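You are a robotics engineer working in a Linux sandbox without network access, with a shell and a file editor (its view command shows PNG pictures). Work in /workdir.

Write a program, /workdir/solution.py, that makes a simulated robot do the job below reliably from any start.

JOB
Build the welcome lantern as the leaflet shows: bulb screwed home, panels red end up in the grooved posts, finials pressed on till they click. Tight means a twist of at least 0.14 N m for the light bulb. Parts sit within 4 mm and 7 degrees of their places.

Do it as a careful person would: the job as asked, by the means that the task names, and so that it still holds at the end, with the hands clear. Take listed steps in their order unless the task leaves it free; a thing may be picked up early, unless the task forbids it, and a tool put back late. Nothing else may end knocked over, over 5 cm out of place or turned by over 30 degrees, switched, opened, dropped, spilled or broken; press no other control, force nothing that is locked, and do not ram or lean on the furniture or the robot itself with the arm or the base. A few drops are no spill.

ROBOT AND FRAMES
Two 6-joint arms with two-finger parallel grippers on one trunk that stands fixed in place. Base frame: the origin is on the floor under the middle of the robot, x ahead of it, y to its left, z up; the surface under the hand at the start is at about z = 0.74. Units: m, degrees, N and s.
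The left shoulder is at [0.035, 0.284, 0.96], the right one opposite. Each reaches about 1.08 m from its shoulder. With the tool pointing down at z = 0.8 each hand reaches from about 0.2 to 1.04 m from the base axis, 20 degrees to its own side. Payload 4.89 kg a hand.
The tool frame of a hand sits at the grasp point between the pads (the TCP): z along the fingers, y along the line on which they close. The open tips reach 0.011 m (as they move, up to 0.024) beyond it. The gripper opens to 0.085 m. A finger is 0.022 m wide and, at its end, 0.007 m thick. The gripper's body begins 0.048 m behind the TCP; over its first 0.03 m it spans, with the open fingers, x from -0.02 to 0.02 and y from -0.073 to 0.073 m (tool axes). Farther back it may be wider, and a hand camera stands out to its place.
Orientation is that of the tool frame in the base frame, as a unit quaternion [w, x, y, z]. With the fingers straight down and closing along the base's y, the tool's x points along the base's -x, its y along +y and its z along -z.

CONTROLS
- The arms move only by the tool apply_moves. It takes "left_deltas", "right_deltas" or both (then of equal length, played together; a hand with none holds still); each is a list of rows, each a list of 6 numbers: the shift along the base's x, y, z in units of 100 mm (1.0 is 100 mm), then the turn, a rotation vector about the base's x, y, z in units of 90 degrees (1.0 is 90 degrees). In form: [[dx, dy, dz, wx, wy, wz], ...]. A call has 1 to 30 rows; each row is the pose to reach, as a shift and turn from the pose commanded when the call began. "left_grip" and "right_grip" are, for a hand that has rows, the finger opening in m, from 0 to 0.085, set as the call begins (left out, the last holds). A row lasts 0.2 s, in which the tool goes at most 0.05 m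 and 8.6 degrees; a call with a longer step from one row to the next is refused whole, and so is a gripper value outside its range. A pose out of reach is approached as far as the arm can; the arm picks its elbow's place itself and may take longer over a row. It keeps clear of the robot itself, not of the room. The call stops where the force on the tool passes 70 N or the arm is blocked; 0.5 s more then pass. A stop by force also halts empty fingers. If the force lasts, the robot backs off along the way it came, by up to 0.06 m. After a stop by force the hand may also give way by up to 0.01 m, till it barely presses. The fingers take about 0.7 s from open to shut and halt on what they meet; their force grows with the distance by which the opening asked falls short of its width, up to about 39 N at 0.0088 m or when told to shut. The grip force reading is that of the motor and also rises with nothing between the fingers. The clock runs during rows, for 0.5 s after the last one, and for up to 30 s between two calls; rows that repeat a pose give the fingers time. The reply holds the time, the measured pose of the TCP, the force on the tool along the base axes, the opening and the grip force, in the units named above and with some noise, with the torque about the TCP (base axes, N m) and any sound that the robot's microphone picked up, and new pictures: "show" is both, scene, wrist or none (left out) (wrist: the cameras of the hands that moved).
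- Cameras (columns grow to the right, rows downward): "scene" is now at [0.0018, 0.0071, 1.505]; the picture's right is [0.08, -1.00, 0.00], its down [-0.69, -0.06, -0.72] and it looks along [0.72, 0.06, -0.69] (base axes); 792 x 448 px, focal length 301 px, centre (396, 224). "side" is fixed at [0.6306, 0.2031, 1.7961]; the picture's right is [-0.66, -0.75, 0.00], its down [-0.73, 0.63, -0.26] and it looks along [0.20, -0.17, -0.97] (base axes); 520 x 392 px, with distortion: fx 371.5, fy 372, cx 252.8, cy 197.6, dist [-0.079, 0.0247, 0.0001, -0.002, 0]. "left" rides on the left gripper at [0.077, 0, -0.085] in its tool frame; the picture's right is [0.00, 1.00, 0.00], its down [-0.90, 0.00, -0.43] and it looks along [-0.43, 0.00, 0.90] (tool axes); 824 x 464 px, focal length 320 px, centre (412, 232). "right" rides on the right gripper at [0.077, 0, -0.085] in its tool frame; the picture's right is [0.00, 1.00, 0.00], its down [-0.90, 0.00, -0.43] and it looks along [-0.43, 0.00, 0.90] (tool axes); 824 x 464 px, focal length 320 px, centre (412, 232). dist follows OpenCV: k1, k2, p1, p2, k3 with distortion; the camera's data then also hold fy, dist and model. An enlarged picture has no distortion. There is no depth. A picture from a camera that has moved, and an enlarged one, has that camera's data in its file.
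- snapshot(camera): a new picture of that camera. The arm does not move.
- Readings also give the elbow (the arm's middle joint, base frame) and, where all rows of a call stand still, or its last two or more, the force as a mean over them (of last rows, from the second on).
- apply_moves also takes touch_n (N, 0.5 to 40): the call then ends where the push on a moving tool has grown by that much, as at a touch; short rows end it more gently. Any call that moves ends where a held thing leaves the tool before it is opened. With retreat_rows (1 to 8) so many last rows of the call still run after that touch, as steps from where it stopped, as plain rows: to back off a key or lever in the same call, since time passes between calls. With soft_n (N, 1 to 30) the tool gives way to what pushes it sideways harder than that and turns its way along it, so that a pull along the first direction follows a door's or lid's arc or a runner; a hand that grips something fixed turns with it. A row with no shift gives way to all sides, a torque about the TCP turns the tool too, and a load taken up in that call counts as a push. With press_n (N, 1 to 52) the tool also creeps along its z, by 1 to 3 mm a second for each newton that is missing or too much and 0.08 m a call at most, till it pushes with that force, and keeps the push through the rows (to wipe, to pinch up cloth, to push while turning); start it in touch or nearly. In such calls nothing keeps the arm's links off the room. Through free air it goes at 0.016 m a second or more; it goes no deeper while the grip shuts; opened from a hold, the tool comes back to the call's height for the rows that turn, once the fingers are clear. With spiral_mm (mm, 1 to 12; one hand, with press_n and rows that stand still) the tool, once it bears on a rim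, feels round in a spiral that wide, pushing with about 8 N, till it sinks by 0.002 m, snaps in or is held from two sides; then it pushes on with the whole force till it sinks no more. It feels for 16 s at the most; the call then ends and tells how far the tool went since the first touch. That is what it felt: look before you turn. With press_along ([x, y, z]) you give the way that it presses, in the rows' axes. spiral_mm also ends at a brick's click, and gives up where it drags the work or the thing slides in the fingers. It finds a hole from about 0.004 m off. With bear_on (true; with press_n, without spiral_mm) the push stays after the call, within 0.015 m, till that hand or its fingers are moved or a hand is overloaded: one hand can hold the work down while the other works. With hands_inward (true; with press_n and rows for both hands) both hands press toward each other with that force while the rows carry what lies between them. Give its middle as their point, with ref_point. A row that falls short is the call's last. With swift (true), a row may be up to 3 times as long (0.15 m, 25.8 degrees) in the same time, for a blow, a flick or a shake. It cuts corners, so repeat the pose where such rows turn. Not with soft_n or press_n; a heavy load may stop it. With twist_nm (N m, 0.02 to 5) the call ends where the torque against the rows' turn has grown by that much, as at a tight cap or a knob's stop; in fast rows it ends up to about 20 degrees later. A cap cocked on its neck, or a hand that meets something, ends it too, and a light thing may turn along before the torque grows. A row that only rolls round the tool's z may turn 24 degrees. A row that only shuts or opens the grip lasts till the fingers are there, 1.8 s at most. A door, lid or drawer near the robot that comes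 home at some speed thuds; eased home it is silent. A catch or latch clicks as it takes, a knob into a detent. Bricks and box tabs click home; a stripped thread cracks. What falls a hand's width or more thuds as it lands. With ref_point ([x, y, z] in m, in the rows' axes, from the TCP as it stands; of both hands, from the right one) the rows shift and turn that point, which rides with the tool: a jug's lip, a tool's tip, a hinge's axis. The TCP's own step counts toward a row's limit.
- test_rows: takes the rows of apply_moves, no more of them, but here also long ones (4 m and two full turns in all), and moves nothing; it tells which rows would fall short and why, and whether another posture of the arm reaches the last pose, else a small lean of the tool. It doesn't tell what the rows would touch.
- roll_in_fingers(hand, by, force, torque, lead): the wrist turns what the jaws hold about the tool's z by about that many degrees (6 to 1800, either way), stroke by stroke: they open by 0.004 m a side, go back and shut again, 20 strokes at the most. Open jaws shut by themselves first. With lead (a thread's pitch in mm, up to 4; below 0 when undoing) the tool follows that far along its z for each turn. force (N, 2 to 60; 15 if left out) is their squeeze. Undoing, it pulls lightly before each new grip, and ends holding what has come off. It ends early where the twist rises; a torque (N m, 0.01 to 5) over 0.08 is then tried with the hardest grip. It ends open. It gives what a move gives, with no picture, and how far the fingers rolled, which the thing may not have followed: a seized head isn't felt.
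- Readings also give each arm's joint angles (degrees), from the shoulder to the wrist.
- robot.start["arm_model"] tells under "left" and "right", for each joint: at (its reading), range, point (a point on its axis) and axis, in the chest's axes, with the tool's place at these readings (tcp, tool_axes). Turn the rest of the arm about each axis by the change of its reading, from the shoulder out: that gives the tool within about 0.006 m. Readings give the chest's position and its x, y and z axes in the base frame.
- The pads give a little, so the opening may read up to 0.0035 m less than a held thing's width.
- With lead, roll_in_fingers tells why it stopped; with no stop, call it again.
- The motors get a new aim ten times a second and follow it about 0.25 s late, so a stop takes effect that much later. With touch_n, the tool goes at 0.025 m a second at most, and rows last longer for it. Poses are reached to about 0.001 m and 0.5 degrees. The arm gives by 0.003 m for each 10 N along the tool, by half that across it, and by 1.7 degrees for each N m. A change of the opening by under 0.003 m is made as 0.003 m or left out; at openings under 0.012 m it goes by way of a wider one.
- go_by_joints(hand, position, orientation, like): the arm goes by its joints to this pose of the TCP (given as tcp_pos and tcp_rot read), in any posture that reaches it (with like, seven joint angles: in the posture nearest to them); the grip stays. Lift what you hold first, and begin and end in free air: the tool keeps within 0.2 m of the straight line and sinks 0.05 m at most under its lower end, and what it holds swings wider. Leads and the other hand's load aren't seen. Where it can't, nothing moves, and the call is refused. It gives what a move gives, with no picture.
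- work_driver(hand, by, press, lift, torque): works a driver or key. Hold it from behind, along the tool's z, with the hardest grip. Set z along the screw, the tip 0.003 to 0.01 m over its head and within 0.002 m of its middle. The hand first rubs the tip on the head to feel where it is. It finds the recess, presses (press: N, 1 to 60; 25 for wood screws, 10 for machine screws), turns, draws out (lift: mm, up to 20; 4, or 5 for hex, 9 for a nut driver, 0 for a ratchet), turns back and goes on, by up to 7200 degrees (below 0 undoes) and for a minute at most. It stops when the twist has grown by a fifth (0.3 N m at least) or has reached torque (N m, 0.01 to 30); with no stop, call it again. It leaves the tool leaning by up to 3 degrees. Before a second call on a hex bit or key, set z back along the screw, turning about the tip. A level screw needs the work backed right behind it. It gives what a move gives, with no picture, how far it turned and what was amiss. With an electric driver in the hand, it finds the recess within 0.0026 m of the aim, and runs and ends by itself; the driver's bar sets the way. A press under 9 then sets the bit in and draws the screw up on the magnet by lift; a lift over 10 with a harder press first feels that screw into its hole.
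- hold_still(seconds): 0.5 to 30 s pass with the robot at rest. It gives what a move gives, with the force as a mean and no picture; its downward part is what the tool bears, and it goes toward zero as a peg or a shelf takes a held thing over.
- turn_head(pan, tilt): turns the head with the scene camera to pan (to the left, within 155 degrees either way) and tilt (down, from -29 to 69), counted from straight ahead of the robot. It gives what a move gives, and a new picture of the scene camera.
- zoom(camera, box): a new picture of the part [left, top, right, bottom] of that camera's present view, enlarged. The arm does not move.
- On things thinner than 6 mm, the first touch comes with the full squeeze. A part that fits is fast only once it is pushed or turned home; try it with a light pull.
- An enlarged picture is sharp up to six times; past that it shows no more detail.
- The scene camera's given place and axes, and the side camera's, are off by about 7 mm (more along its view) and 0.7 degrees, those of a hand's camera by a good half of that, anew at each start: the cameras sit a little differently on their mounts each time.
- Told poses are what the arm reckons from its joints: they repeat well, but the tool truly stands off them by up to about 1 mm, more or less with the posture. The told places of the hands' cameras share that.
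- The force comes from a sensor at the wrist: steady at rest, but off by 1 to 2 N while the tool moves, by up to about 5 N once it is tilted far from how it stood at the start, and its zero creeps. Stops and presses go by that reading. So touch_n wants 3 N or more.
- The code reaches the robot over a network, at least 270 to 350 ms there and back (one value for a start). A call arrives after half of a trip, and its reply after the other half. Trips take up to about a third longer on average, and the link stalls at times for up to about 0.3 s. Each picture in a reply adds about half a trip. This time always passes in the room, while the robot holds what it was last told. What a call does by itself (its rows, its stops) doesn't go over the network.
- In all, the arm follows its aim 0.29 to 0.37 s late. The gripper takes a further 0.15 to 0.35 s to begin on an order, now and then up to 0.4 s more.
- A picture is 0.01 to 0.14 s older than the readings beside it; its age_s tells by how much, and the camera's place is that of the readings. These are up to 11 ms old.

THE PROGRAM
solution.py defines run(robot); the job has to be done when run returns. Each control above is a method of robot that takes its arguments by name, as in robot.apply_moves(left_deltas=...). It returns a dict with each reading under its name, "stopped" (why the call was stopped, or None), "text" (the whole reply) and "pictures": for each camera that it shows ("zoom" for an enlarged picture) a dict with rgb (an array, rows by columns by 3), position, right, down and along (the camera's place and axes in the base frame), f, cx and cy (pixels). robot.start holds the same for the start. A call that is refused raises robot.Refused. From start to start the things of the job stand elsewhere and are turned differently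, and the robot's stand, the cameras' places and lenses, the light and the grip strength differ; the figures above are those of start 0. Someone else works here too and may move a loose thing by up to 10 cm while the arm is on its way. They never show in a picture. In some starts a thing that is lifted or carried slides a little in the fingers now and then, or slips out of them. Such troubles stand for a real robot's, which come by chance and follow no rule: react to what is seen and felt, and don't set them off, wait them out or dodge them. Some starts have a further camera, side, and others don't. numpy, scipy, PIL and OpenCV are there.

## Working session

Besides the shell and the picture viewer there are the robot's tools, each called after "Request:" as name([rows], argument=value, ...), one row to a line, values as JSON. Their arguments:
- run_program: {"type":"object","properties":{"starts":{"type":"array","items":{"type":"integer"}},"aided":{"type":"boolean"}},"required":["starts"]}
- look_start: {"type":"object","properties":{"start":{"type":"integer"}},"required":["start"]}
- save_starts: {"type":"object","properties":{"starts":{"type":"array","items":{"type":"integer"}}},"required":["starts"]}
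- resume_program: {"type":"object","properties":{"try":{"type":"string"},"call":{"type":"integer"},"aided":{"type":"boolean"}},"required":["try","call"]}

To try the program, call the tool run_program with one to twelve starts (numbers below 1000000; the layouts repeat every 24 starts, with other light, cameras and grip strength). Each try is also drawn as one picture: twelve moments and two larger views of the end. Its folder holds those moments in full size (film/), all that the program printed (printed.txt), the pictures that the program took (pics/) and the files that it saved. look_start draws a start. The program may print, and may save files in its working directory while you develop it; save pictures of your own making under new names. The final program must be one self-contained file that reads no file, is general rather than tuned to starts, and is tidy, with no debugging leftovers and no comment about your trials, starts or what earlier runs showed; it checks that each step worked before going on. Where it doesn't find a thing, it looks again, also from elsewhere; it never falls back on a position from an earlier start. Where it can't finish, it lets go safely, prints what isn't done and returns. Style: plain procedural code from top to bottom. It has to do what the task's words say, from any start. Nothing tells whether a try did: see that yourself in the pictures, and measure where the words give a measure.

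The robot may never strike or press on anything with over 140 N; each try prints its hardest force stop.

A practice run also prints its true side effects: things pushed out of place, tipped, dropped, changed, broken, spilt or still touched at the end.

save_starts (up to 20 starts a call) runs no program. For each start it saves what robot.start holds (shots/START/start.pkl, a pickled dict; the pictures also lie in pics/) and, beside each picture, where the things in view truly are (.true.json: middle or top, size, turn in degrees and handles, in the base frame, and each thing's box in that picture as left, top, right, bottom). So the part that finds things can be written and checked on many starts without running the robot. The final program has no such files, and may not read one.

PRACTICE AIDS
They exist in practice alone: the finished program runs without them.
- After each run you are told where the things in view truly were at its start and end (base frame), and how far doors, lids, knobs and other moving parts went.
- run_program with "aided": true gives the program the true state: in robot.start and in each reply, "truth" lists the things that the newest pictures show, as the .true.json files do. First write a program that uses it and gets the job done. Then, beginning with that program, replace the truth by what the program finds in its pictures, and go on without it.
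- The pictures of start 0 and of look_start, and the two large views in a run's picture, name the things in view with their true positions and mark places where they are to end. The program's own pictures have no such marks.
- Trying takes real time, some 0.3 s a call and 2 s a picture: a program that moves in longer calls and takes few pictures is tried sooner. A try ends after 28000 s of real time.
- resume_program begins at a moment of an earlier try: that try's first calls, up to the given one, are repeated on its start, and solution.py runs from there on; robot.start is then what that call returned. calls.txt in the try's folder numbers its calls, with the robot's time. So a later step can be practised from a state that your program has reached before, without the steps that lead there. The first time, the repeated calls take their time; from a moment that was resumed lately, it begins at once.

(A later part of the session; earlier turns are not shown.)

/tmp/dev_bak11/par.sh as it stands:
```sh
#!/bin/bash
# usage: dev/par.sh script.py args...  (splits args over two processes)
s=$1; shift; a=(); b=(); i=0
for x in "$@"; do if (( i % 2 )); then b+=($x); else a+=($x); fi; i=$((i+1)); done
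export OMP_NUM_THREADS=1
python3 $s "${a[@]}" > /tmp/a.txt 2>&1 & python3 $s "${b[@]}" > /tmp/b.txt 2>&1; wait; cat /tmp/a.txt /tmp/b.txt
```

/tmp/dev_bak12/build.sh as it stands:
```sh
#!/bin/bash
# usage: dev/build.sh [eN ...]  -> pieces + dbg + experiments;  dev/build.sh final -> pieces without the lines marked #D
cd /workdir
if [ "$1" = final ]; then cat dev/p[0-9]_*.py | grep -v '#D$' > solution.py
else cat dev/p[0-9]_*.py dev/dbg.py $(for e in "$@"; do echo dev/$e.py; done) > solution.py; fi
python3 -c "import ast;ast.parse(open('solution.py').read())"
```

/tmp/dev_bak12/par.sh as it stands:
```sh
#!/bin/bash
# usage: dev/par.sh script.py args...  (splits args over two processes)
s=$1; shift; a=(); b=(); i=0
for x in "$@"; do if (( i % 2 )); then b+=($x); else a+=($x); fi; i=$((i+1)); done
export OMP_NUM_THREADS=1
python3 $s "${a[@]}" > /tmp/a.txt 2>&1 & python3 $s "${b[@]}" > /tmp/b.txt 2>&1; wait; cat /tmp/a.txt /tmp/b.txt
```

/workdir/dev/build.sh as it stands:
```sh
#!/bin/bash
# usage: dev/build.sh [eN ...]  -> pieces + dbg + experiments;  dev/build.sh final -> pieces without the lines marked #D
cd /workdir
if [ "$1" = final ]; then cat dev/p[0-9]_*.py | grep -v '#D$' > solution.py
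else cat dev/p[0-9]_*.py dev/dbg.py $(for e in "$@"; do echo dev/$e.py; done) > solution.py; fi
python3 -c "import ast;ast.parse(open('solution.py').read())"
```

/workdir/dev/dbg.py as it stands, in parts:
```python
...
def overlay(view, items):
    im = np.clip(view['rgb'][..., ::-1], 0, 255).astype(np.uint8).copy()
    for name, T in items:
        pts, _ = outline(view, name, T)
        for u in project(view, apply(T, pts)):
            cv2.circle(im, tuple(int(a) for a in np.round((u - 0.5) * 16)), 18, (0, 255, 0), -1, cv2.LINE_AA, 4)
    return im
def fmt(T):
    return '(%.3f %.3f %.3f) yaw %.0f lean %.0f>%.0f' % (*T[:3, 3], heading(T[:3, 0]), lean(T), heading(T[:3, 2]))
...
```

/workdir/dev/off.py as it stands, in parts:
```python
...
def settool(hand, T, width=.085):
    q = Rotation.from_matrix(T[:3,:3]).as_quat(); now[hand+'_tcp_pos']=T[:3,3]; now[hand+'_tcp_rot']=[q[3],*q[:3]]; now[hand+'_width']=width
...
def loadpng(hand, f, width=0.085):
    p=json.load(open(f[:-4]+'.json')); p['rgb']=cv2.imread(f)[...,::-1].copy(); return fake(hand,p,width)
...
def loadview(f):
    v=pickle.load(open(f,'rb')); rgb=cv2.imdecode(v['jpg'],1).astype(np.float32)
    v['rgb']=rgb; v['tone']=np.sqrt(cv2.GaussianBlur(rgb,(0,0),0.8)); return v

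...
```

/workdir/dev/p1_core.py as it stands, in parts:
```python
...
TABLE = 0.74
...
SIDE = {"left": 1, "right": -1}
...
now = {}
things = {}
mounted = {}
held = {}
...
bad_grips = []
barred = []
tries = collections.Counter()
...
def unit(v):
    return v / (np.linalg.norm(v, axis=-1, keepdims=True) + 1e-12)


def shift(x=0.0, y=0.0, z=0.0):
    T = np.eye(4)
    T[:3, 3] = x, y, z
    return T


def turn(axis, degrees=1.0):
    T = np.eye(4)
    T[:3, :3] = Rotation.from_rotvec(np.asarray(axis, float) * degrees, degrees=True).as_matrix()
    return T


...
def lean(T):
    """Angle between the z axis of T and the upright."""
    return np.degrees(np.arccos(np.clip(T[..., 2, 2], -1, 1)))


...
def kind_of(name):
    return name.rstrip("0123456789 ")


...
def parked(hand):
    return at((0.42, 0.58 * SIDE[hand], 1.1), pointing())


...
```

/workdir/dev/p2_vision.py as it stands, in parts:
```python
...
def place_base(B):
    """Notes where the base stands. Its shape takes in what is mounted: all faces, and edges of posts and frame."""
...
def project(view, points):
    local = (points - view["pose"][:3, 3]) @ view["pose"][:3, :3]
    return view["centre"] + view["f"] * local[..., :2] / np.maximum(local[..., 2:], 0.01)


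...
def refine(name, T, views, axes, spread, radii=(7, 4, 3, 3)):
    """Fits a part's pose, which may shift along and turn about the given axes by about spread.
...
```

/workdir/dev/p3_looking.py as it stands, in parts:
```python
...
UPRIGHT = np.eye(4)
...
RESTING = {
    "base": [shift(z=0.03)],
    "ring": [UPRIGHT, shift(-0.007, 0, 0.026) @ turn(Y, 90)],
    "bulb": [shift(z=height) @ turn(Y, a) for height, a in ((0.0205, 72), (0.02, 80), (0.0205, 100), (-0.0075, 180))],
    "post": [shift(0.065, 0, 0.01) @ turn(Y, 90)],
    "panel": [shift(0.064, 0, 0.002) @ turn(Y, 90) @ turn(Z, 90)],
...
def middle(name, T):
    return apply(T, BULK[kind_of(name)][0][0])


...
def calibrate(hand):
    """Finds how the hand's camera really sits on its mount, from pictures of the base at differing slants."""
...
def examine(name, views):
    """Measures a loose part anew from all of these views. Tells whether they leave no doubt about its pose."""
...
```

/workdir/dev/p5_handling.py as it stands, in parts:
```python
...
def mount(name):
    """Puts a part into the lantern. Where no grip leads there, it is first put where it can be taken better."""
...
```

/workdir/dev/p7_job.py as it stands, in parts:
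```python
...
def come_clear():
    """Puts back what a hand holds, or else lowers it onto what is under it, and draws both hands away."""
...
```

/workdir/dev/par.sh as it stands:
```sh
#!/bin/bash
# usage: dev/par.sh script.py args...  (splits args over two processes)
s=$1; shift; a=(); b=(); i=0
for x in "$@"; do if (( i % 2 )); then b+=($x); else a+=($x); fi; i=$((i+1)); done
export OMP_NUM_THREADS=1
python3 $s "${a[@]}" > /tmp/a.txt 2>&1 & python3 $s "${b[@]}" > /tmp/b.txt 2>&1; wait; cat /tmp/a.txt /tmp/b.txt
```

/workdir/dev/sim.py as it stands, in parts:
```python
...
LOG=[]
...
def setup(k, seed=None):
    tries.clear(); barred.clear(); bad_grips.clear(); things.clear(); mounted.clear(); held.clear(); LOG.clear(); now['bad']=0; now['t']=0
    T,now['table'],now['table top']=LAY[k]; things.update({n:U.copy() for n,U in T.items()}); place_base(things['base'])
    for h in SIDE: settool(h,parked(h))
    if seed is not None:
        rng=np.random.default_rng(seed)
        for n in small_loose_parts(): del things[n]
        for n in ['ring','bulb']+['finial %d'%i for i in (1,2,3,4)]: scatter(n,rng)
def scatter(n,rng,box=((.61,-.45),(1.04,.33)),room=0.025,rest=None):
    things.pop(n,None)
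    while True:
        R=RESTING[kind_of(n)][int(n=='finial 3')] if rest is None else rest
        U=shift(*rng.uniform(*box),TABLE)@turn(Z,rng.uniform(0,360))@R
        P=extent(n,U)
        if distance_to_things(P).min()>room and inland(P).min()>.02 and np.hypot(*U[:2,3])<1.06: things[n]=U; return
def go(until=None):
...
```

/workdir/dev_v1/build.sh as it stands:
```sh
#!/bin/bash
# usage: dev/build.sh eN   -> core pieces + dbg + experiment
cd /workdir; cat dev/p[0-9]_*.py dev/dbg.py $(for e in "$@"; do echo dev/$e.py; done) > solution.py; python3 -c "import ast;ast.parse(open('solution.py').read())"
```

```bash
cd /workdir && ls runs/069_start269/pics | grep png | sed -n '195,260p' | tr '\n' ' '; python3 - <<'E'
import json,glob
for f in sorted(glob.glob('/workdir/runs/069_start269/pics/0[2-6]*_zoom.json')):
    p=json.load(open(f)); print(f[-13:], [round(v,3) for v in p['position']], round(p['f']), {k:p[k] for k in p if k not in('position','right','down','along','f','cx','cy')})
E
cat dev/dbg.py | head -80; tail -30 dev/t74.py 2>/dev/null; ls -t dev | head
```

```text
710_right.png 712_right.png 714_right.png 717_zoom.png 719_zoom.png 722_zoom.png 724_zoom.png 727_left.png 729_left.png 731_left.png 734_right.png 736_right.png 738_right.png 741_zoom.png 743_zoom.png 746_left.png 748_left.png 751_left.png 754_right.png 756_right.png 758_right.png 761_zoom.png 763_zoom.png 765_zoom.png 767_zoom.png 770_left.png 772_left.png 774_left.png 777_right.png 780_right.png 782_right.png 785_zoom.png 787_zoom.png 790_left.png 792_left.png 794_left.png 797_right.png 799_right.png 801_right.png 804_zoom.png 806_zoom.png 809_zoom.png 811_zoom.png 814_left.png 816_left.png 818_left.png 821_right.png 823_right.png 825_right.png 828_zoom.png 830_zoom.png 833_left.png 835_left.png 837_left.png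 840_right.png 843_right.png 845_right.png 848_zoom.png 850_zoom.png 853_left.png 855_left.png 857_left.png 860_right.png 862_right.png 864_right.png 867_zoom.png 025_zoom.json [0.653, 0.129, 1.028] 532 {'age_s': 0.045}
028_zoom.json [0.719, 0.328, 0.942] 698 {'age_s': 0.041}
032_zoom.json [0.856, 0.181, 0.992] 509 {'age_s': 0.043}
035_zoom.json [0.719, 0.221, 1.017] 625 {'age_s': 0.031}
037_zoom.json [0.633, -0.008, 0.992] 502 {'age_s': 0.05}
040_zoom.json [0.818, -0.0, 0.99] 547 {'age_s': 0.047}
045_zoom.json [0.651, 0.106, 1.028] 597 {'age_s': 0.022}
047_zoom.json [0.718, -0.092, 0.942] 696 {'age_s': 0.022}
051_zoom.json [0.632, 0.244, 0.991] 506 {'age_s': 0.046}
053_zoom.json [0.752, 0.021, 1.017] 580 {'age_s': 0.028}
056_zoom.json [0.855, 0.057, 0.991] 501 {'age_s': 0.024}
060_zoom.json [0.818, -0.001, 0.989] 548 {'age_s': 0.027}
063_zoom.json [0.673, -0.045, 0.964] 1069 {'age_s': 0.054}
065_zoom.json [0.565, -0.169, 0.882] 1096 {'age_s': 0.054}
068_zoom.json [0.73, -0.065, 0.907] 854 {'age_s': 0.023}


# ---- development only
import pickle, time
def log(*a):
    with open('log.txt', 'a') as f: print(*a, file=f)
def rep(h, tag=''):
    log(tag, 't', now['t'], 'pos', now[h + '_tcp_pos'], 'F', now[h + '_force'], 'T', now[h + '_torque'], 'w', now[h + '_width'], 'gf', now[h + '_grip_force'], [l for l in now['text'].split('\n') if not l.startswith(('left_', 'right_', 't:', 'chest', 'head', 'left joints', 'right joints'))])
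def truth(name):
    return [(t['centre'], t['yaw'], t['tilt']) for t in now.get('truth', []) if name in t['name']]
def begin(robot):
    now['robot'] = robot; now.update(robot.start)
def keep(name, reply):
    for k, p in reply['pictures'].items():
        q = dict(p); q['rgb'] = cv2.imencode('.png', p['rgb'])[1]
        pickle.dump(dict(q, truth=reply.get('truth')), open(f'{name}_{k}.pkl', 'wb'))
def overlay(view, items):
    im = np.clip(view['rgb'][..., ::-1], 0, 255).astype(np.uint8).copy()
    for name, T in items:
        pts, _ = outline(view, name, T)
        for u in project(view, apply(T, pts)):
            cv2.circle(im, tuple(int(a) for a in np.round((u - 0.5) * 16)), 18, (0, 255, 0), -1, cv2.LINE_AA, 4)
    return im
def fmt(T):
    return '(%.3f %.3f %.3f) yaw %.0f lean %.0f>%.0f' % (*T[:3, 3], heading(T[:3, 0]), lean(T), heading(T[:3, 2]))
def keepview(view, tag):
    now['nv'] = now.get('nv', 0) + 1
    v = {k: x for k, x in view.items() if k not in ('tone', 'rgb') and isinstance(k, str)}
    v['jpg'] = cv2.imencode('.png', view['rgb'].astype(np.uint8))[1]; v['truth'] = now.get('truth'); v['held'] = dict(held)
    pickle.dump(v, open('v%03d_%s.pkl' % (now['nv'], tag.replace(' ', '')), 'wb'))
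def show(view, items, tag):
    keepview(view, tag)
    cv2.imwrite('o%03d_%s.jpg' % (now['nv'], tag.replace(' ', '')), overlay(view, items))
def scene(P, k=6):
    c = now['scam']; d = np.array(P) - c['position']; z = d @ c['along']
    u, v = 396 + c['f'] * (d @ c['right']) / z, 224 + c['f'] * (d @ c['down']) / z
    call('zoom', camera='scene', box=[float(a) for a in (u - 396 / k, v - 224 / k, u + 396 / k, v + 224 / k)])
K0 = {'left': [0, -.0013, .003, -.0033, -.0019, -.0039], 'right': [-.0002, -.00302, -.00622, .00132, .00065, .00348]}
def cal0():
    for h, k in K0.items(): mount_error[h] = nudge(np.r_[k[:3], -np.degrees(k[3:])])
def nearest_truth(name, T, views=None):
    c = [t for t in (sum((v.get('truth') or [] for v in views), []) if views else now.get('truth') or []) if t['name'].endswith(kind_of(name))]
    if not c: return ''
    m = apply(T, {'post': (0, 0, -.064), 'bulb': (0, 0, -.0145), 'base': (0, 0, -.002)}.get(kind_of(name), BULK[kind_of(name)][0][0]))
    t = min(c, key=lambda t: np.linalg.norm(np.array(t['centre']) - m))
    return 'err %s yaw %s tilt %s' % (((m - t['centre']) * 1000).round().astype(int), int(t['yaw']), t['tilt'])
def note(tag, hand, view, items, share):
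    view = dict(view, around=dict(view['around'], **dict(items)))
    show(view, items, tag)
    log('%3d t%4.0f' % (now['nv'], now['t']), tag, hand, fmt(items[0][1]) if items else '', 'share %.2f' % share, nearest_truth(*items[0]) if items else '')
RESUME = None
def save_state(tag):
    pickle.dump(dict(things=things, mounted=mounted, held=held, mount_error=mount_error, done=done, t=now['t'],
                     now={k: now[k] for k in ('table', 'table top', 'turn', 'taken from', 'held width', 't grip', 'base was') if k in now}), open(f'state_{tag}.pkl', 'wb'))
def load_state(robot, path):
    begin(robot); s = pickle.load(open(path, 'rb'))
    for k in ('things', 'mounted', 'held', 'mount_error'): globals()[k].update(s[k])
    now.update(s['now']); done.update(s['done']); place_base(things['base'])
_call, _come_clear = call, come_clear
def call(control, **a):
    reply = _call(control, **a); now['ncall'] = now.get('ncall', 0) + 1; return reply
def come_clear():
    _come_clear(); call('hold_still', seconds=0.5); save_state(now['ncall']); log('STATE', now['ncall'], now['t'])
def true_pose(kind):
    return [(np.round(t['centre'], 4).tolist(), t['yaw'], t['tilt']) for t in now.get('truth', []) if t['name'].endswith(kind)]
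def force(hand):
    return np.array(now[hand + "_force"], float)
p3_looking.py
p5_handling.py
e25.py
p6_fallen.py
sim.py
t73.py
p1_core.py
p7_job.py
t72.py
t71.py
```

```bash
cd /workdir && cat > dev/t74.py <<'E'
# replay start 269: calibrate the right hand, then examine the finial that stands on its cone
exec(open('/workdir/dev/off.py').read())
def note(*a): pass
D='/workdir/runs/069_start269/pics/'
LAY=pickle.load(open('/workdir/dev/layouts.pkl','rb'))
T,now['table'],now['table top']=LAY[5]; things.update({n:U.copy() for n,U in T.items()}); place_base(things['base'])
queue=[45,47,51,53,56,60]
def look_from_elsewhere(hand,*a,**k): return loadpng(hand,D+'%03d_zoom.png'%queue.pop(0))
def park(h): pass
calibrate('right')
for n in list(things):
    if kind_of(n) in ('post','panel','finial','ring','bulb','frame'): del things[n]
place_base(shift(.711,0,.77)@turn(Z,-84))
ims=[]
for pair in ((785,787),(804,806),(809,811),(828,830),(848,850),(867,869),(887,890)):
  for z0 in (0.0,0.024):
    things['finial 4']=shift(.837,-.066,TABLE+z0)@turn(Z,30)@RESTING['finial'][0]
    views=[]; t0=time.time()
    try:
        for k in pair:
            views.append(loadpng('right',D+'%03d_zoom.png'%k)); sure=examine('finial 4',views)
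        U=things['finial 4']; print(pair,z0,fmt(U),middle('finial',U).round(4),sure,[round(refine('finial 4',U,[v],UPRIGHT,[.0005]*3+[0]*3,(4,3))[1],2) for v in views],'%.1fs'%(time.time()-t0))
        if z0:
          for v in views:
            v['around'].pop('finial 4',None); im=overlay(v,[('finial 4',U)]); c=project(v,middle('finial',U)).astype(int)
            im=cv2.copyMakeBorder(im,130,130,130,130,0); ims.append(im[c[1]:c[1]+260,c[0]:c[0]+260])
    except Trouble as e: print(pair,z0,e)
ims+= [ims[0]*0]*(-len(ims)%5)
cv2.imwrite('/tmp/m.png',np.vstack([np.hstack(ims[k:k+5]) for k in range(0,len(ims),5)]))
E
python3 dev/t74.py
```

```text
  cal view right 0.96
  cal view right 0.82
  cal view right 0.93
  cal view right 0.93
  cal view right 0.9
  cal view right 0.9
calibrated right 6 [0.0036, -0.0015, -0.0013, 0.055, -0.2781, 0.1606, -0.0038, 0.0019, 0.9671] {'base': np.float64(0.8627451126472307)}
(785, 787) 0.0 (0.840 -0.059 0.785) yaw 61 lean 142>-119 [ 0.8359 -0.0655  0.7755] True [np.float64(0.84), np.float64(0.88)] 1.8s
(785, 787) 0.024 (0.840 -0.059 0.785) yaw 61 lean 142>-119 [ 0.836  -0.0655  0.7754] True [np.float64(0.84), np.float64(0.87)] 1.9s
(804, 806) 0.0 (0.839 -0.059 0.785) yaw 61 lean 142>-119 [ 0.8358 -0.0657  0.7755] True [np.float64(0.88), np.float64(0.89)] 1.9s
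(804, 806) 0.024 (0.839 -0.059 0.785) yaw 61 lean 142>-119 [ 0.8358 -0.0657  0.7755] True [np.float64(0.88), np.float64(0.88)] 2.0s
(809, 811) 0.0 (0.840 -0.059 0.785) yaw 61 lean 142>-119 [ 0.8363 -0.0653  0.7755] True [np.float64(0.87), np.float64(0.88)] 2.2s
(809, 811) 0.024 (0.840 -0.059 0.785) yaw 61 lean 142>-119 [ 0.8363 -0.0652  0.7755] True [np.float64(0.87), np.float64(0.88)] 2.3s
(828, 830) 0.0 (0.840 -0.059 0.785) yaw 61 lean 142>-119 [ 0.8361 -0.0653  0.7755] True [np.float64(0.88), np.float64(0.94)] 2.0s
(828, 830) 0.024 (0.840 -0.059 0.785) yaw 61 lean 142>-119 [ 0.8361 -0.0653  0.7755] True [np.float64(0.88), np.float64(0.94)] 2.1s
(848, 850) 0.0 (0.840 -0.059 0.785) yaw 61 lean 142>-119 [ 0.8361 -0.0652  0.7755] True [np.float64(0.89), np.float64(0.93)] 1.8s
(848, 850) 0.024 (0.840 -0.059 0.785) yaw 61 lean 142>-119 [ 0.8361 -0.0652  0.7755] True [np.float64(0.89), np.float64(0.93)] 1.9s
(867, 869) 0.0 (0.840 -0.059 0.785) yaw 61 lean 142>-119 [ 0.836  -0.0656  0.7754] True [np.float64(0.89), np.float64(0.93)] 1.6s
(867, 869) 0.024 (0.840 -0.059 0.785) yaw 61 lean 142>-119 [ 0.836  -0.0656  0.7754] True [np.float64(0.89), np.float64(0.93)] 1.7s
(887, 890) 0.0 (0.840 -0.058 0.785) yaw 60 lean 142>-120 [ 0.8361 -0.0646  0.7754] True [np.float64(0.88), np.float64(0.85)] 1.5s
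(887, 890) 0.024 (0.840 -0.058 0.785) yaw 60 lean 142>-120 [ 0.8361 -0.0646  0.7754] True [np.float64(0.88), np.float64(0.85)] 1.5s
```

View /tmp/m.png

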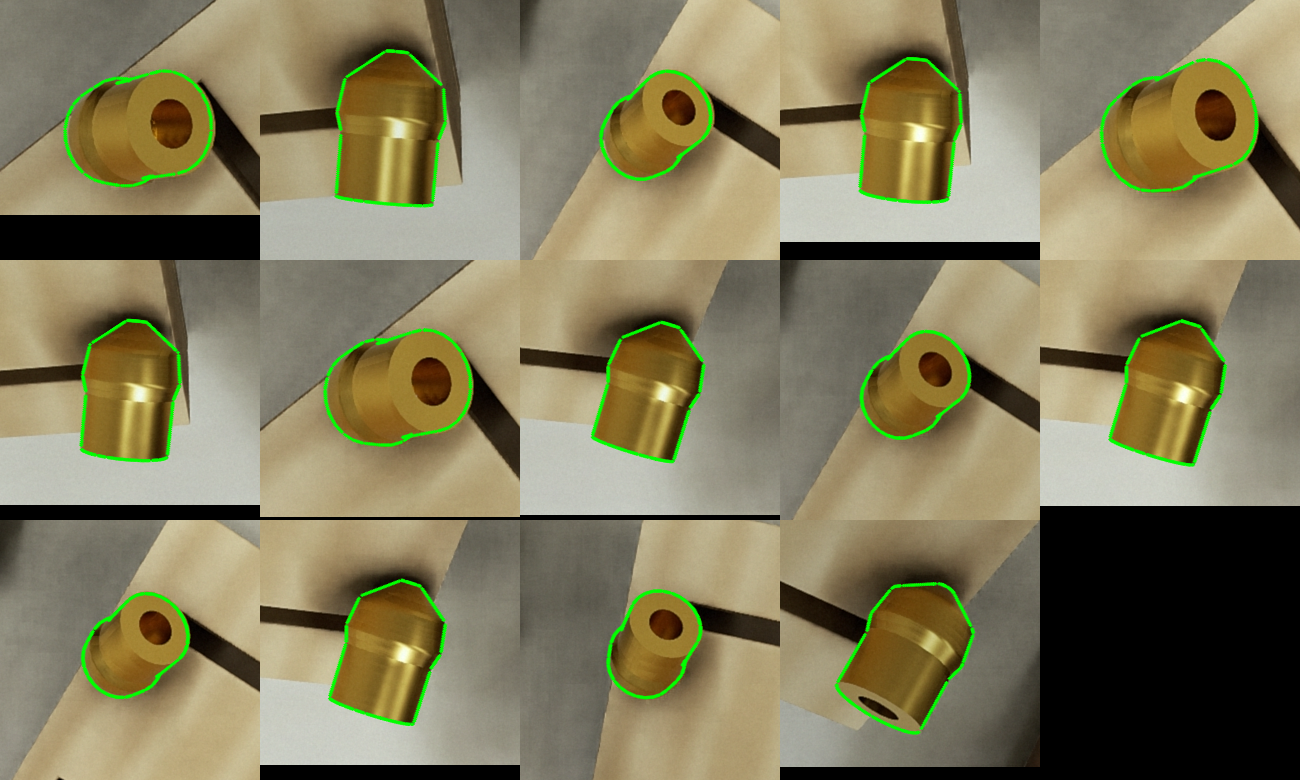

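```bash
cd /workdir && ls runs | wc -l; for d in runs/*; do n=$(ls $d | grep -c 'examinefinial.*pkl'); if [ $n -gt 0 ]; then echo -n "$d:$n "; fi; done; echo; ls runs/017_start0 2>/dev/null | head -5; grep -l "survey_data" dev/t*.py; df -h /workdir | tail -1
```

```text
319
runs/013_start0:6 runs/014_start1:2 runs/015_start1:6 runs/018_start1:12 runs/018_start2:20 runs/018_start4:3 runs/019_start48:25 runs/019_start50:26 runs/019_start51:18 runs/019_start52:23 runs/019_start53:18 runs/019_start54:6 runs/019_start55:35 runs/019_start57:21 runs/019_start58:15 runs/019_start59:41 runs/024_start74:3 runs/024_start76:6 runs/024_start77:15 runs/024_start78:6 runs/024_start80:3 runs/024_start81:6 runs/024_start82:3 runs/024_start83:6 runs/025_start100:26 runs/025_start101:18 runs/025_start102:21 runs/025_start103:33 runs/025_start104:28 runs/025_start105:3 runs/025_start106:18 runs/025_start107:23 runs/025_start96:22 runs/025_start97:12 runs/025_start98:23 runs/026_start76:3 runs/031_start120:22 runs/031_start121:12 runs/031_start122:25 runs/031_start123:27 runs/031_start124:23 runs/031_start125:15 runs/031_start126:35 runs/031_start127:17 runs/031_start128:15 runs/031_start129:15 runs/031_start130:15 runs/031_start131:9 runs/033_start144:22 runs/033_start145:20 runs/033_start146:20 runs/033_start147:12 runs/033_start148:26 runs/033_start149:5 runs/033_start150:18 runs/033_start151:17 runs/033_start152:15 runs/033_start153:15 runs/033_start154:15 runs/033_start155:26 runs/036_start12:63 runs/036_start13:17 runs/036_start14:17 runs/036_start15:44 runs/036_start16:20 runs/036_start17:15 runs/036_start18:18 runs/036_start19:18 runs/036_start20:21 runs/036_start21:20 runs/036_start22:15 runs/036_start23:22 runs/037_start36:54 runs/037_start37:17 runs/037_start39:57 runs/037_start40:45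 runs/037_start41:27 runs/037_start42:21 runs/037_start43:15 runs/037_start44:21 runs/037_start45:3 runs/037_start46:17 runs/037_start47:35 runs/038_start60:15 runs/038_start61:20 runs/038_start62:12 runs/038_start63:34 runs/038_start64:20 runs/038_start65:15 runs/038_start66:18 runs/038_start67:18 runs/038_start68:18 runs/038_start69:23 runs/038_start70:20 runs/038_start71:25 runs/039_start168:22 runs/039_start169:20 runs/039_start170:20 runs/039_start171:12 runs/039_start172:20 runs/039_start173:15 runs/039_start174:21 runs/039_start175:17 runs/039_start176:18 runs/039_start177:15 runs/039_start178:15 runs/039_start179:23 runs/040_start108:3 runs/040_start110:17 runs/040_start112:23 runs/040_start113:38 runs/040_start114:21 runs/040_start115:15 runs/040_start116:21 runs/040_start117:48 runs/040_start118:39 runs/042_start108:3 runs/046_start181:20 runs/046_start185:15 runs/046_start194:23 runs/046_start196:20 runs/046_start200:15 runs/046_start202:21 runs/055_start1004:18 runs/055_start1024:20 runs/055_start1025:15 runs/055_start1029:20 runs/055_start1034:36 runs/055_start1060:20 runs/055_start1110:18 runs/055_start1115:23 runs/055_start1131:12 runs/055_start1139:25 runs/055_start1141:20 runs/061_start207:27 runs/061_start224:15 runs/061_start84:15 runs/061_start85:17 runs/061_start86:17 runs/061_start87:29 runs/061_start88:15 runs/061_start89:15 runs/061_start90:18 runs/061_start91:15 runs/061_start92:18 runs/061_start93:23 runs/064_start229:42 runs/064_start231:38 runs/064_start234:41 runs/064_start235:31 runs/064_start236:44 runs/064_start237:26 runs/064_start242:43 runs/064_start245:37 runs/065_start245:26 runs/065_start94:15 
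dev/t5.py
/dev/vda        252G   42G   40G  51% /
```

```bash
cd /workdir && cat > dev/t75.py <<'E'
# regression: examine finials from saved views; compare with what the run itself settled on (the pose known at the third view)
exec(open('/workdir/dev/off.py').read())
SH=[]
def note(tag,hand,view,items,share): SH.append(share)
def log(*a): pass
n=bad=0; dt=0
for d in sys.argv[1:]:
    fs=sorted(glob.glob(d+'/v*examinefinial*.pkl')); num=lambda f:int(os.path.basename(f)[1:4])
    groups=[]
    for f in fs:
        if groups and num(f)==num(groups[-1][-1])+1 and f[-6:]==groups[-1][-1][-6:]: groups[-1].append(f)
        else: groups.append([f])
    for g in groups:
        if len(g)<3: continue
        name='finial '+g[0][-5]; vs=[loadview(f) for f in g[:3]]
        if any(name not in v['around'] for v in vs) or vs[0]['hand']!=vs[1]['hand']: continue
        things.clear(); things.update(vs[0]['around']); ref=vs[2]['around'][name]; SH.clear(); t0=time.time()
        try:
            examine(name,vs[:1]); first=things[name]; examine(name,vs[:2]); T=things[name]
        except Trouble as e:
            print(g[0],'TROUBLE',e,np.round(SH,2)); bad+=1; continue
        n+=1; dt+=time.time()-t0
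        dd=np.linalg.norm(middle(name,T)-middle(name,ref)); da=np.degrees(np.arccos(np.clip(T[:3,2]@ref[:3,2],-1,1)))
        if dd>.0015 or da>6 or lean(first)>120: print(g[0],'first lean %.0f'%lean(first),fmt(T),'ref',fmt(ref),'%.1f mm %.0f deg'%(dd*1e3,da),np.round(SH,2),flush=True); bad+=dd>.0015 or da>6
print(n,bad,dt/max(n,1))
E
time dev/par.sh dev/t75.py runs/038_start* runs/039_start* runs/055_start* runs/061_start* runs/064_start*
```

```text
runs/039_start178/v132_examinefinial2.pkl first lean 84 (0.722 -0.520 0.748) yaw 86 lean 84>86 ref (0.722 -0.519 0.748) yaw 86 lean 84>86 1.6 mm 0 deg [0.89 0.87]
runs/061_start207/v152_examinefinial1.pkl first lean 84 (0.837 -0.064 0.748) yaw 88 lean 84>88 ref (0.838 -0.063 0.748) yaw 88 lean 84>88 1.6 mm 0 deg [0.89 0.86]
runs/061_start88/v165_examinefinial4.pkl first lean 84 (0.587 0.095 0.748) yaw 33 lean 84>33 ref (0.589 0.096 0.747) yaw 72 lean 83>33 2.5 mm 1 deg [0.88 0.85]
runs/061_start92/v010_examinefinial3.pkl first lean 84 (0.645 0.095 0.748) yaw -54 lean 84>-54 ref (0.645 0.097 0.748) yaw -53 lean 84>-53 2.1 mm 0 deg [0.83 0.86]
runs/061_start92/v127_examinefinial2.pkl first lean 84 (0.680 -0.207 0.748) yaw 151 lean 84>151 ref (0.680 -0.206 0.746) yaw 145 lean 83>152 2.4 mm 1 deg [0.83 0.81]
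runs/061_start92/v136_examinefinial3.pkl first lean 84 (0.772 -0.332 0.748) yaw 146 lean 81>-170 ref (0.771 -0.330 0.745) yaw 143 lean 80>-169 2.7 mm 1 deg [0.87 0.83]
runs/061_start92/v145_examinefinial4.pkl first lean 84 (0.682 -0.358 0.748) yaw -67 lean 84>-67 ref (0.682 -0.360 0.748) yaw -66 lean 84>-66 2.2 mm 1 deg [0.82 0.86]
runs/064_start236/v016_examinefinial4.pkl first lean 84 (0.683 -0.358 0.748) yaw -67 lean 84>-67 ref (0.683 -0.360 0.748) yaw -66 lean 84>-66 1.7 mm 0 deg [0.83 0.8 ]
runs/064_start236/v048_examinefinial4.pkl first lean 142 (0.654 -0.481 0.761) yaw 167 lean 142>-13 ref (0.651 -0.492 0.752) yaw -177 lean 98>32 3.2 mm 57 deg [0.88 0.89]
runs/064_start242/v031_examinefinial4.pkl first lean 142 (0.796 -0.461 0.740) yaw 3 lean 0>0 ref (0.796 -0.461 0.740) yaw 4 lean 0>0 0.3 mm 0 deg [0.52 0.92]
170 9 1.7112060041988597
runs/039_start179/v127_examinefinial2.pkl first lean 84 (0.692 -0.139 0.748) yaw -2 lean 84>-2 ref (0.692 -0.139 0.747) yaw 35 lean 83>-2 1.6 mm 1 deg [0.82 0.87]
runs/061_start85/v142_examinefinial2.pkl first lean 84 (0.859 -0.383 0.748) yaw 81 lean 84>81 ref (0.860 -0.381 0.748) yaw 81 lean 84>81 1.9 mm 0 deg [0.88 0.81]
runs/061_start87/v177_examinefinial1.pkl first lean 84 (0.838 -0.067 0.748) yaw 89 lean 84>89 ref (0.837 -0.065 0.748) yaw 89 lean 84>89 1.8 mm 0 deg [0.89 0.88]
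runs/064_start231/v012_examinefinial3.pkl first lean 84 (0.690 0.170 0.748) yaw -111 lean 84>-111 ref (0.691 0.171 0.748) yaw -111 lean 84>-111 1.6 mm 0 deg [0.88 0.82]
runs/064_start237/v027_examinefinial1.pkl first lean 142 (1.084 -0.483 0.761) yaw 78 lean 142>-102 ref (1.096 -0.492 0.748) yaw -177 lean 84>-177 3.2 mm 86 deg [0.87 0.88]
149 5 1.6923061297243873
real	4m57.159s
user	8m59.709s
sys	0m0.779s
```

```bash
cd /workdir && cat > dev/t76.py <<'E'
# planning only: a finial stands on its cone; args layout
import sys; ARGS=sys.argv[1:]; sys.argv=sys.argv[:1]; __name__='x'
exec(open('/workdir/dev/sim.py').read())
_shove=shove
def shove(name):
    T=things[name]; _shove(name); l=[x for x in LOG if 'shove' in x][-1]
    m=np.array([float(v) for v in l.split('[')[1].split(']')[0].split()])
    things[name]=shift(*(m-0.012*unit(m)))@shift(*T[:2,3],TABLE)@turn(Z,rng.uniform(0,360))@RESTING['finial'][0]; SH.append('P')
for a in ARGS:
    kind='finial'; k=int(a); rng=np.random.default_rng(k)
    setup(k); name=kind+' %d'%rng.integers(1,5); go(until=name)
    keep=(dict(things),dict(mounted))
    for trial in range(6):
        things.clear(); things.update(keep[0]); mounted.clear(); mounted.update(keep[1]); tries.clear(); held.clear(); bad_grips.clear(); barred.clear(); LOG.clear(); SH=[]
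        for h in SIDE: settool(h,parked(h))
        scatter(name,rng,((.6,-.5),(1.08,.4)),0.002, RESTING[kind][2])
        if k==5 and trial==0: things[name]=shift(.840,-.059,.785)@turn(Z,-119)@turn(Y,142)
        T0=things[name].copy(); out=''; t0=time.time()
        for n in range(8):
            tries[name]+=1
            try: mount(name)
            except Trouble as e: out+=str(e)+'; '; come_clear()
            if name in mounted or out.count(";")>3: break
        aside=[l.split('lean')[1].split('left')[0] for l in LOG if 'set down' in l]
        print(a,trial,fmt(T0),'OK' if name in mounted else 'FAIL',n+1,''.join(SH),aside,[l.split('lean')[1].split('[')[0] for l in LOG if 'grip finial' in l],out,'%.0fs'%(time.time()-t0),flush=True)
E
time dev/par.sh dev/t76.py 5 0 1 2 3 4
```

```text
5 0 (0.840 -0.059 0.785) yaw 61 lean 142>-119 OK 2  [' 84>-169 '] [' 23>-104 ', ' 45>-169 ']  3s
5 1 (0.632 -0.159 0.761) yaw -33 lean 142>147 OK 2  [' 84>-169 '] [' 38>147 ', ' 45>-169 ']  4s
5 2 (0.614 -0.456 0.761) yaw 180 lean 142>-0 OK 2  [' 84>145 '] [' 52>-0 ', ' 60>145 ']  5s
5 3 (0.920 -0.292 0.761) yaw -23 lean 142>157 OK 2  [' 84>-169 '] [' 38>157 ', ' 45>-169 ']  3s
5 4 (1.012 -0.291 0.761) yaw 142 lean 142>-38 OK 2  [' 84>-169 '] [' 45>-113 ', ' 45>-169 ']  3s
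5 5 (0.695 -0.201 0.761) yaw 110 lean 142>-70 OK 2  [' 84>-169 '] [' 38>-70 ', ' 45>-169 ']  4s
1 0 (0.746 -0.112 0.761) yaw 118 lean 142>-62 OK 2  [' 84>-169 '] [' 38>-62 ', ' 45>-169 ']  3s
1 1 (0.965 -0.022 0.761) yaw -61 lean 142>119 OK 2  [' 84>174 '] [' 45>119 ', ' 45>174 ']  2s
1 2 (0.662 -0.144 0.761) yaw -107 lean 142>73 OK 3 P [' 84>-169 '] [' 8>-86 ', ' 45>-169 ']  10s
1 3 (0.825 -0.438 0.761) yaw 51 lean 142>-129 OK 2  [' 84>-169 '] [' 38>-129 ', ' 45>-169 ']  3s
1 4 (1.010 0.026 0.761) yaw -86 lean 142>94 OK 2  [' 84>174 '] [' 45>139 ', ' 45>174 ']  2s
1 5 (1.011 -0.041 0.761) yaw 4 lean 142>-176 OK 2  [' 84>-169 '] [' 30>-131 ', ' 45>-169 ']  2s
3 0 (0.720 0.225 0.761) yaw 30 lean 142>-150 OK 2  [' 84>173 '] [' 30>-135 ', ' 45>173 ']  3s
3 1 (0.653 -0.111 0.761) yaw -8 lean 142>172 OK 2  [' 84>-169 '] [' 38>172 ', ' 45>-169 ']  3s
3 2 (0.671 0.156 0.761) yaw -139 lean 142>41 OK 2  [' 84>173 '] [' 38>41 ', ' 45>173 ']  3s
3 3 (0.733 -0.497 0.761) yaw 170 lean 142>-10 OK 2  [' 84>-154 '] [' 37>-10 ', ' 60>-154 ']  3s
3 4 (0.737 -0.213 0.761) yaw 141 lean 142>-39 OK 2  [' 84>-169 '] [' 38>-39 ', ' 45>-169 ']  3s
3 5 (0.880 -0.069 0.761) yaw 98 lean 142>-82 OK 2  [' 84>-169 '] [' 38>-82 ', ' 45>-169 ']  3s
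0 0 (0.722 -0.464 0.761) yaw -174 lean 142>6 OK 2  [' 84>-169 '] [' 38>6 ', ' 45>-169 ']  4s
0 1 (0.996 0.326 0.761) yaw 38 lean 142>-142 OK 2  [' 84>176 '] [' 30>-142 ', ' 45>176 ']  2s
0 2 (0.943 -0.008 0.761) yaw 157 lean 142>-23 OK 2  [' 84>-169 '] [' 38>-98 ', ' 45>-169 ']  2s
0 3 (0.613 0.150 0.761) yaw -117 lean 142>63 OK 2  [' 84>176 '] [' 38>63 ', ' 45>176 ']  3s
0 4 (1.017 -0.020 0.761) yaw -72 lean 142>108 OK 2  [' 84>176 '] [' 45>138 ', ' 45>176 ']  1s
0 5 (0.798 -0.480 0.761) yaw -135 lean 142>45 OK 2  [' 84>-169 '] [' 30>45 ', ' 45>-169 ']  3s
2 0 (0.737 0.229 0.761) yaw -147 lean 142>33 OK 2  [' 84>163 '] [' 38>33 ', ' 52>163 ']  3s
2 1 (0.885 0.149 0.761) yaw -112 lean 142>68 OK 2  [' 84>163 '] [' 30>68 ', ' 52>163 ']  3s
2 2 (0.631 -0.246 0.761) yaw 57 lean 142>-123 OK 2  [' 84>-169 '] [' 38>-123 ', ' 45>-169 ']  4s
2 3 (0.877 -0.368 0.761) yaw -24 lean 142>156 OK 2  [' 84>-169 '] [' 30>156 ', ' 45>-169 ']  3s
2 4 (0.697 -0.188 0.761) yaw 4 lean 142>-176 OK 2  [' 84>-169 '] [' 38>-176 ', ' 45>-169 ']  3s
2 5 (0.649 -0.413 0.761) yaw -107 lean 142>73 OK 2  [' 84>-169 '] [' 38>73 ', ' 45>-169 ']  3s
4 0 (0.839 0.375 0.761) yaw -151 lean 142>29 OK 2  [' 84>169 '] [' 15>29 ', ' 45>169 ']  3s
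4 1 (0.889 -0.154 0.761) yaw 109 lean 142>-71 OK 2  [' 84>-169 '] [' 30>-71 ', ' 45>-169 ']  3s
4 2 (0.691 0.286 0.761) yaw 16 lean 142>-164 OK 2  [' 84>169 '] [' 38>-164 ', ' 45>169 ']  3s
4 3 (1.040 -0.074 0.761) yaw -25 lean 142>155 OK 2  [' 84>-169 '] [' 45>-130 ', ' 45>-169 ']  2s
4 4 (0.984 0.380 0.761) yaw -47 lean 142>133 OK 2  [' 84>169 '] [' 38>133 ', ' 45>169 ']  3s
4 5 (0.830 -0.048 0.761) yaw 165 lean 142>-15 OK 2  [' 84>-169 '] [' 7>-15 ', ' 45>-169 ']  3s
real	1m44.464s
user	3m13.538s
sys	0m3.981s
```

```bash
cd /workdir && time dev/par.sh dev/t61.py 0 1 2 3 4 5 6 7 8 9 10 11 2>&1 | cut -c1-250 | tail -40
```

```text
0 ok aside ['base', 'bulb', 'finial 2']  22s 
2 ok aside ['finial 4', 'base', 'finial 1']  21s 
4 ok aside ['finial 1', 'base', 'finial 4']  23s 
6 ok aside ['ring', 'finial 1', 'finial 3', 'base', 'bulb']  25s 
8 ok aside ['finial 1', 'bulb', 'base']  22s 
10 ok aside ['finial 1', 'base']  18s 
1 ok aside ['ring', 'bulb', 'base', 'finial 4']  24s 
3 ok aside ['ring', 'base', 'bulb', 'finial 4']  21s 
5 ok aside ['finial 3', 'base']  18s 
7 ok aside ['bulb', 'base', 'finial 2']  19s 
9 ok aside ['finial 4', 'base', 'finial 2']  22s 
11 ok aside ['finial 1', 'finial 2', 'base']  21s 
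real	2m10.969s
user	4m7.383s
sys	0m2.990s
```

```bash
cd /workdir && dev/build.sh final && python3 dev/lint.py; cp solution.py /tmp/solution_072.py; rm -rf /tmp/dev_bak13; cp -r dev /tmp/dev_bak13
```

```text
unused top ['run']
Counter({'table': 5, 'clicked': 5, 'table top': 5, 'base was': 3, 'robot': 2, 'held width': 2, 'turn': 2, 'taken from': 2, 'text': 1})
long []
nodoc []
```

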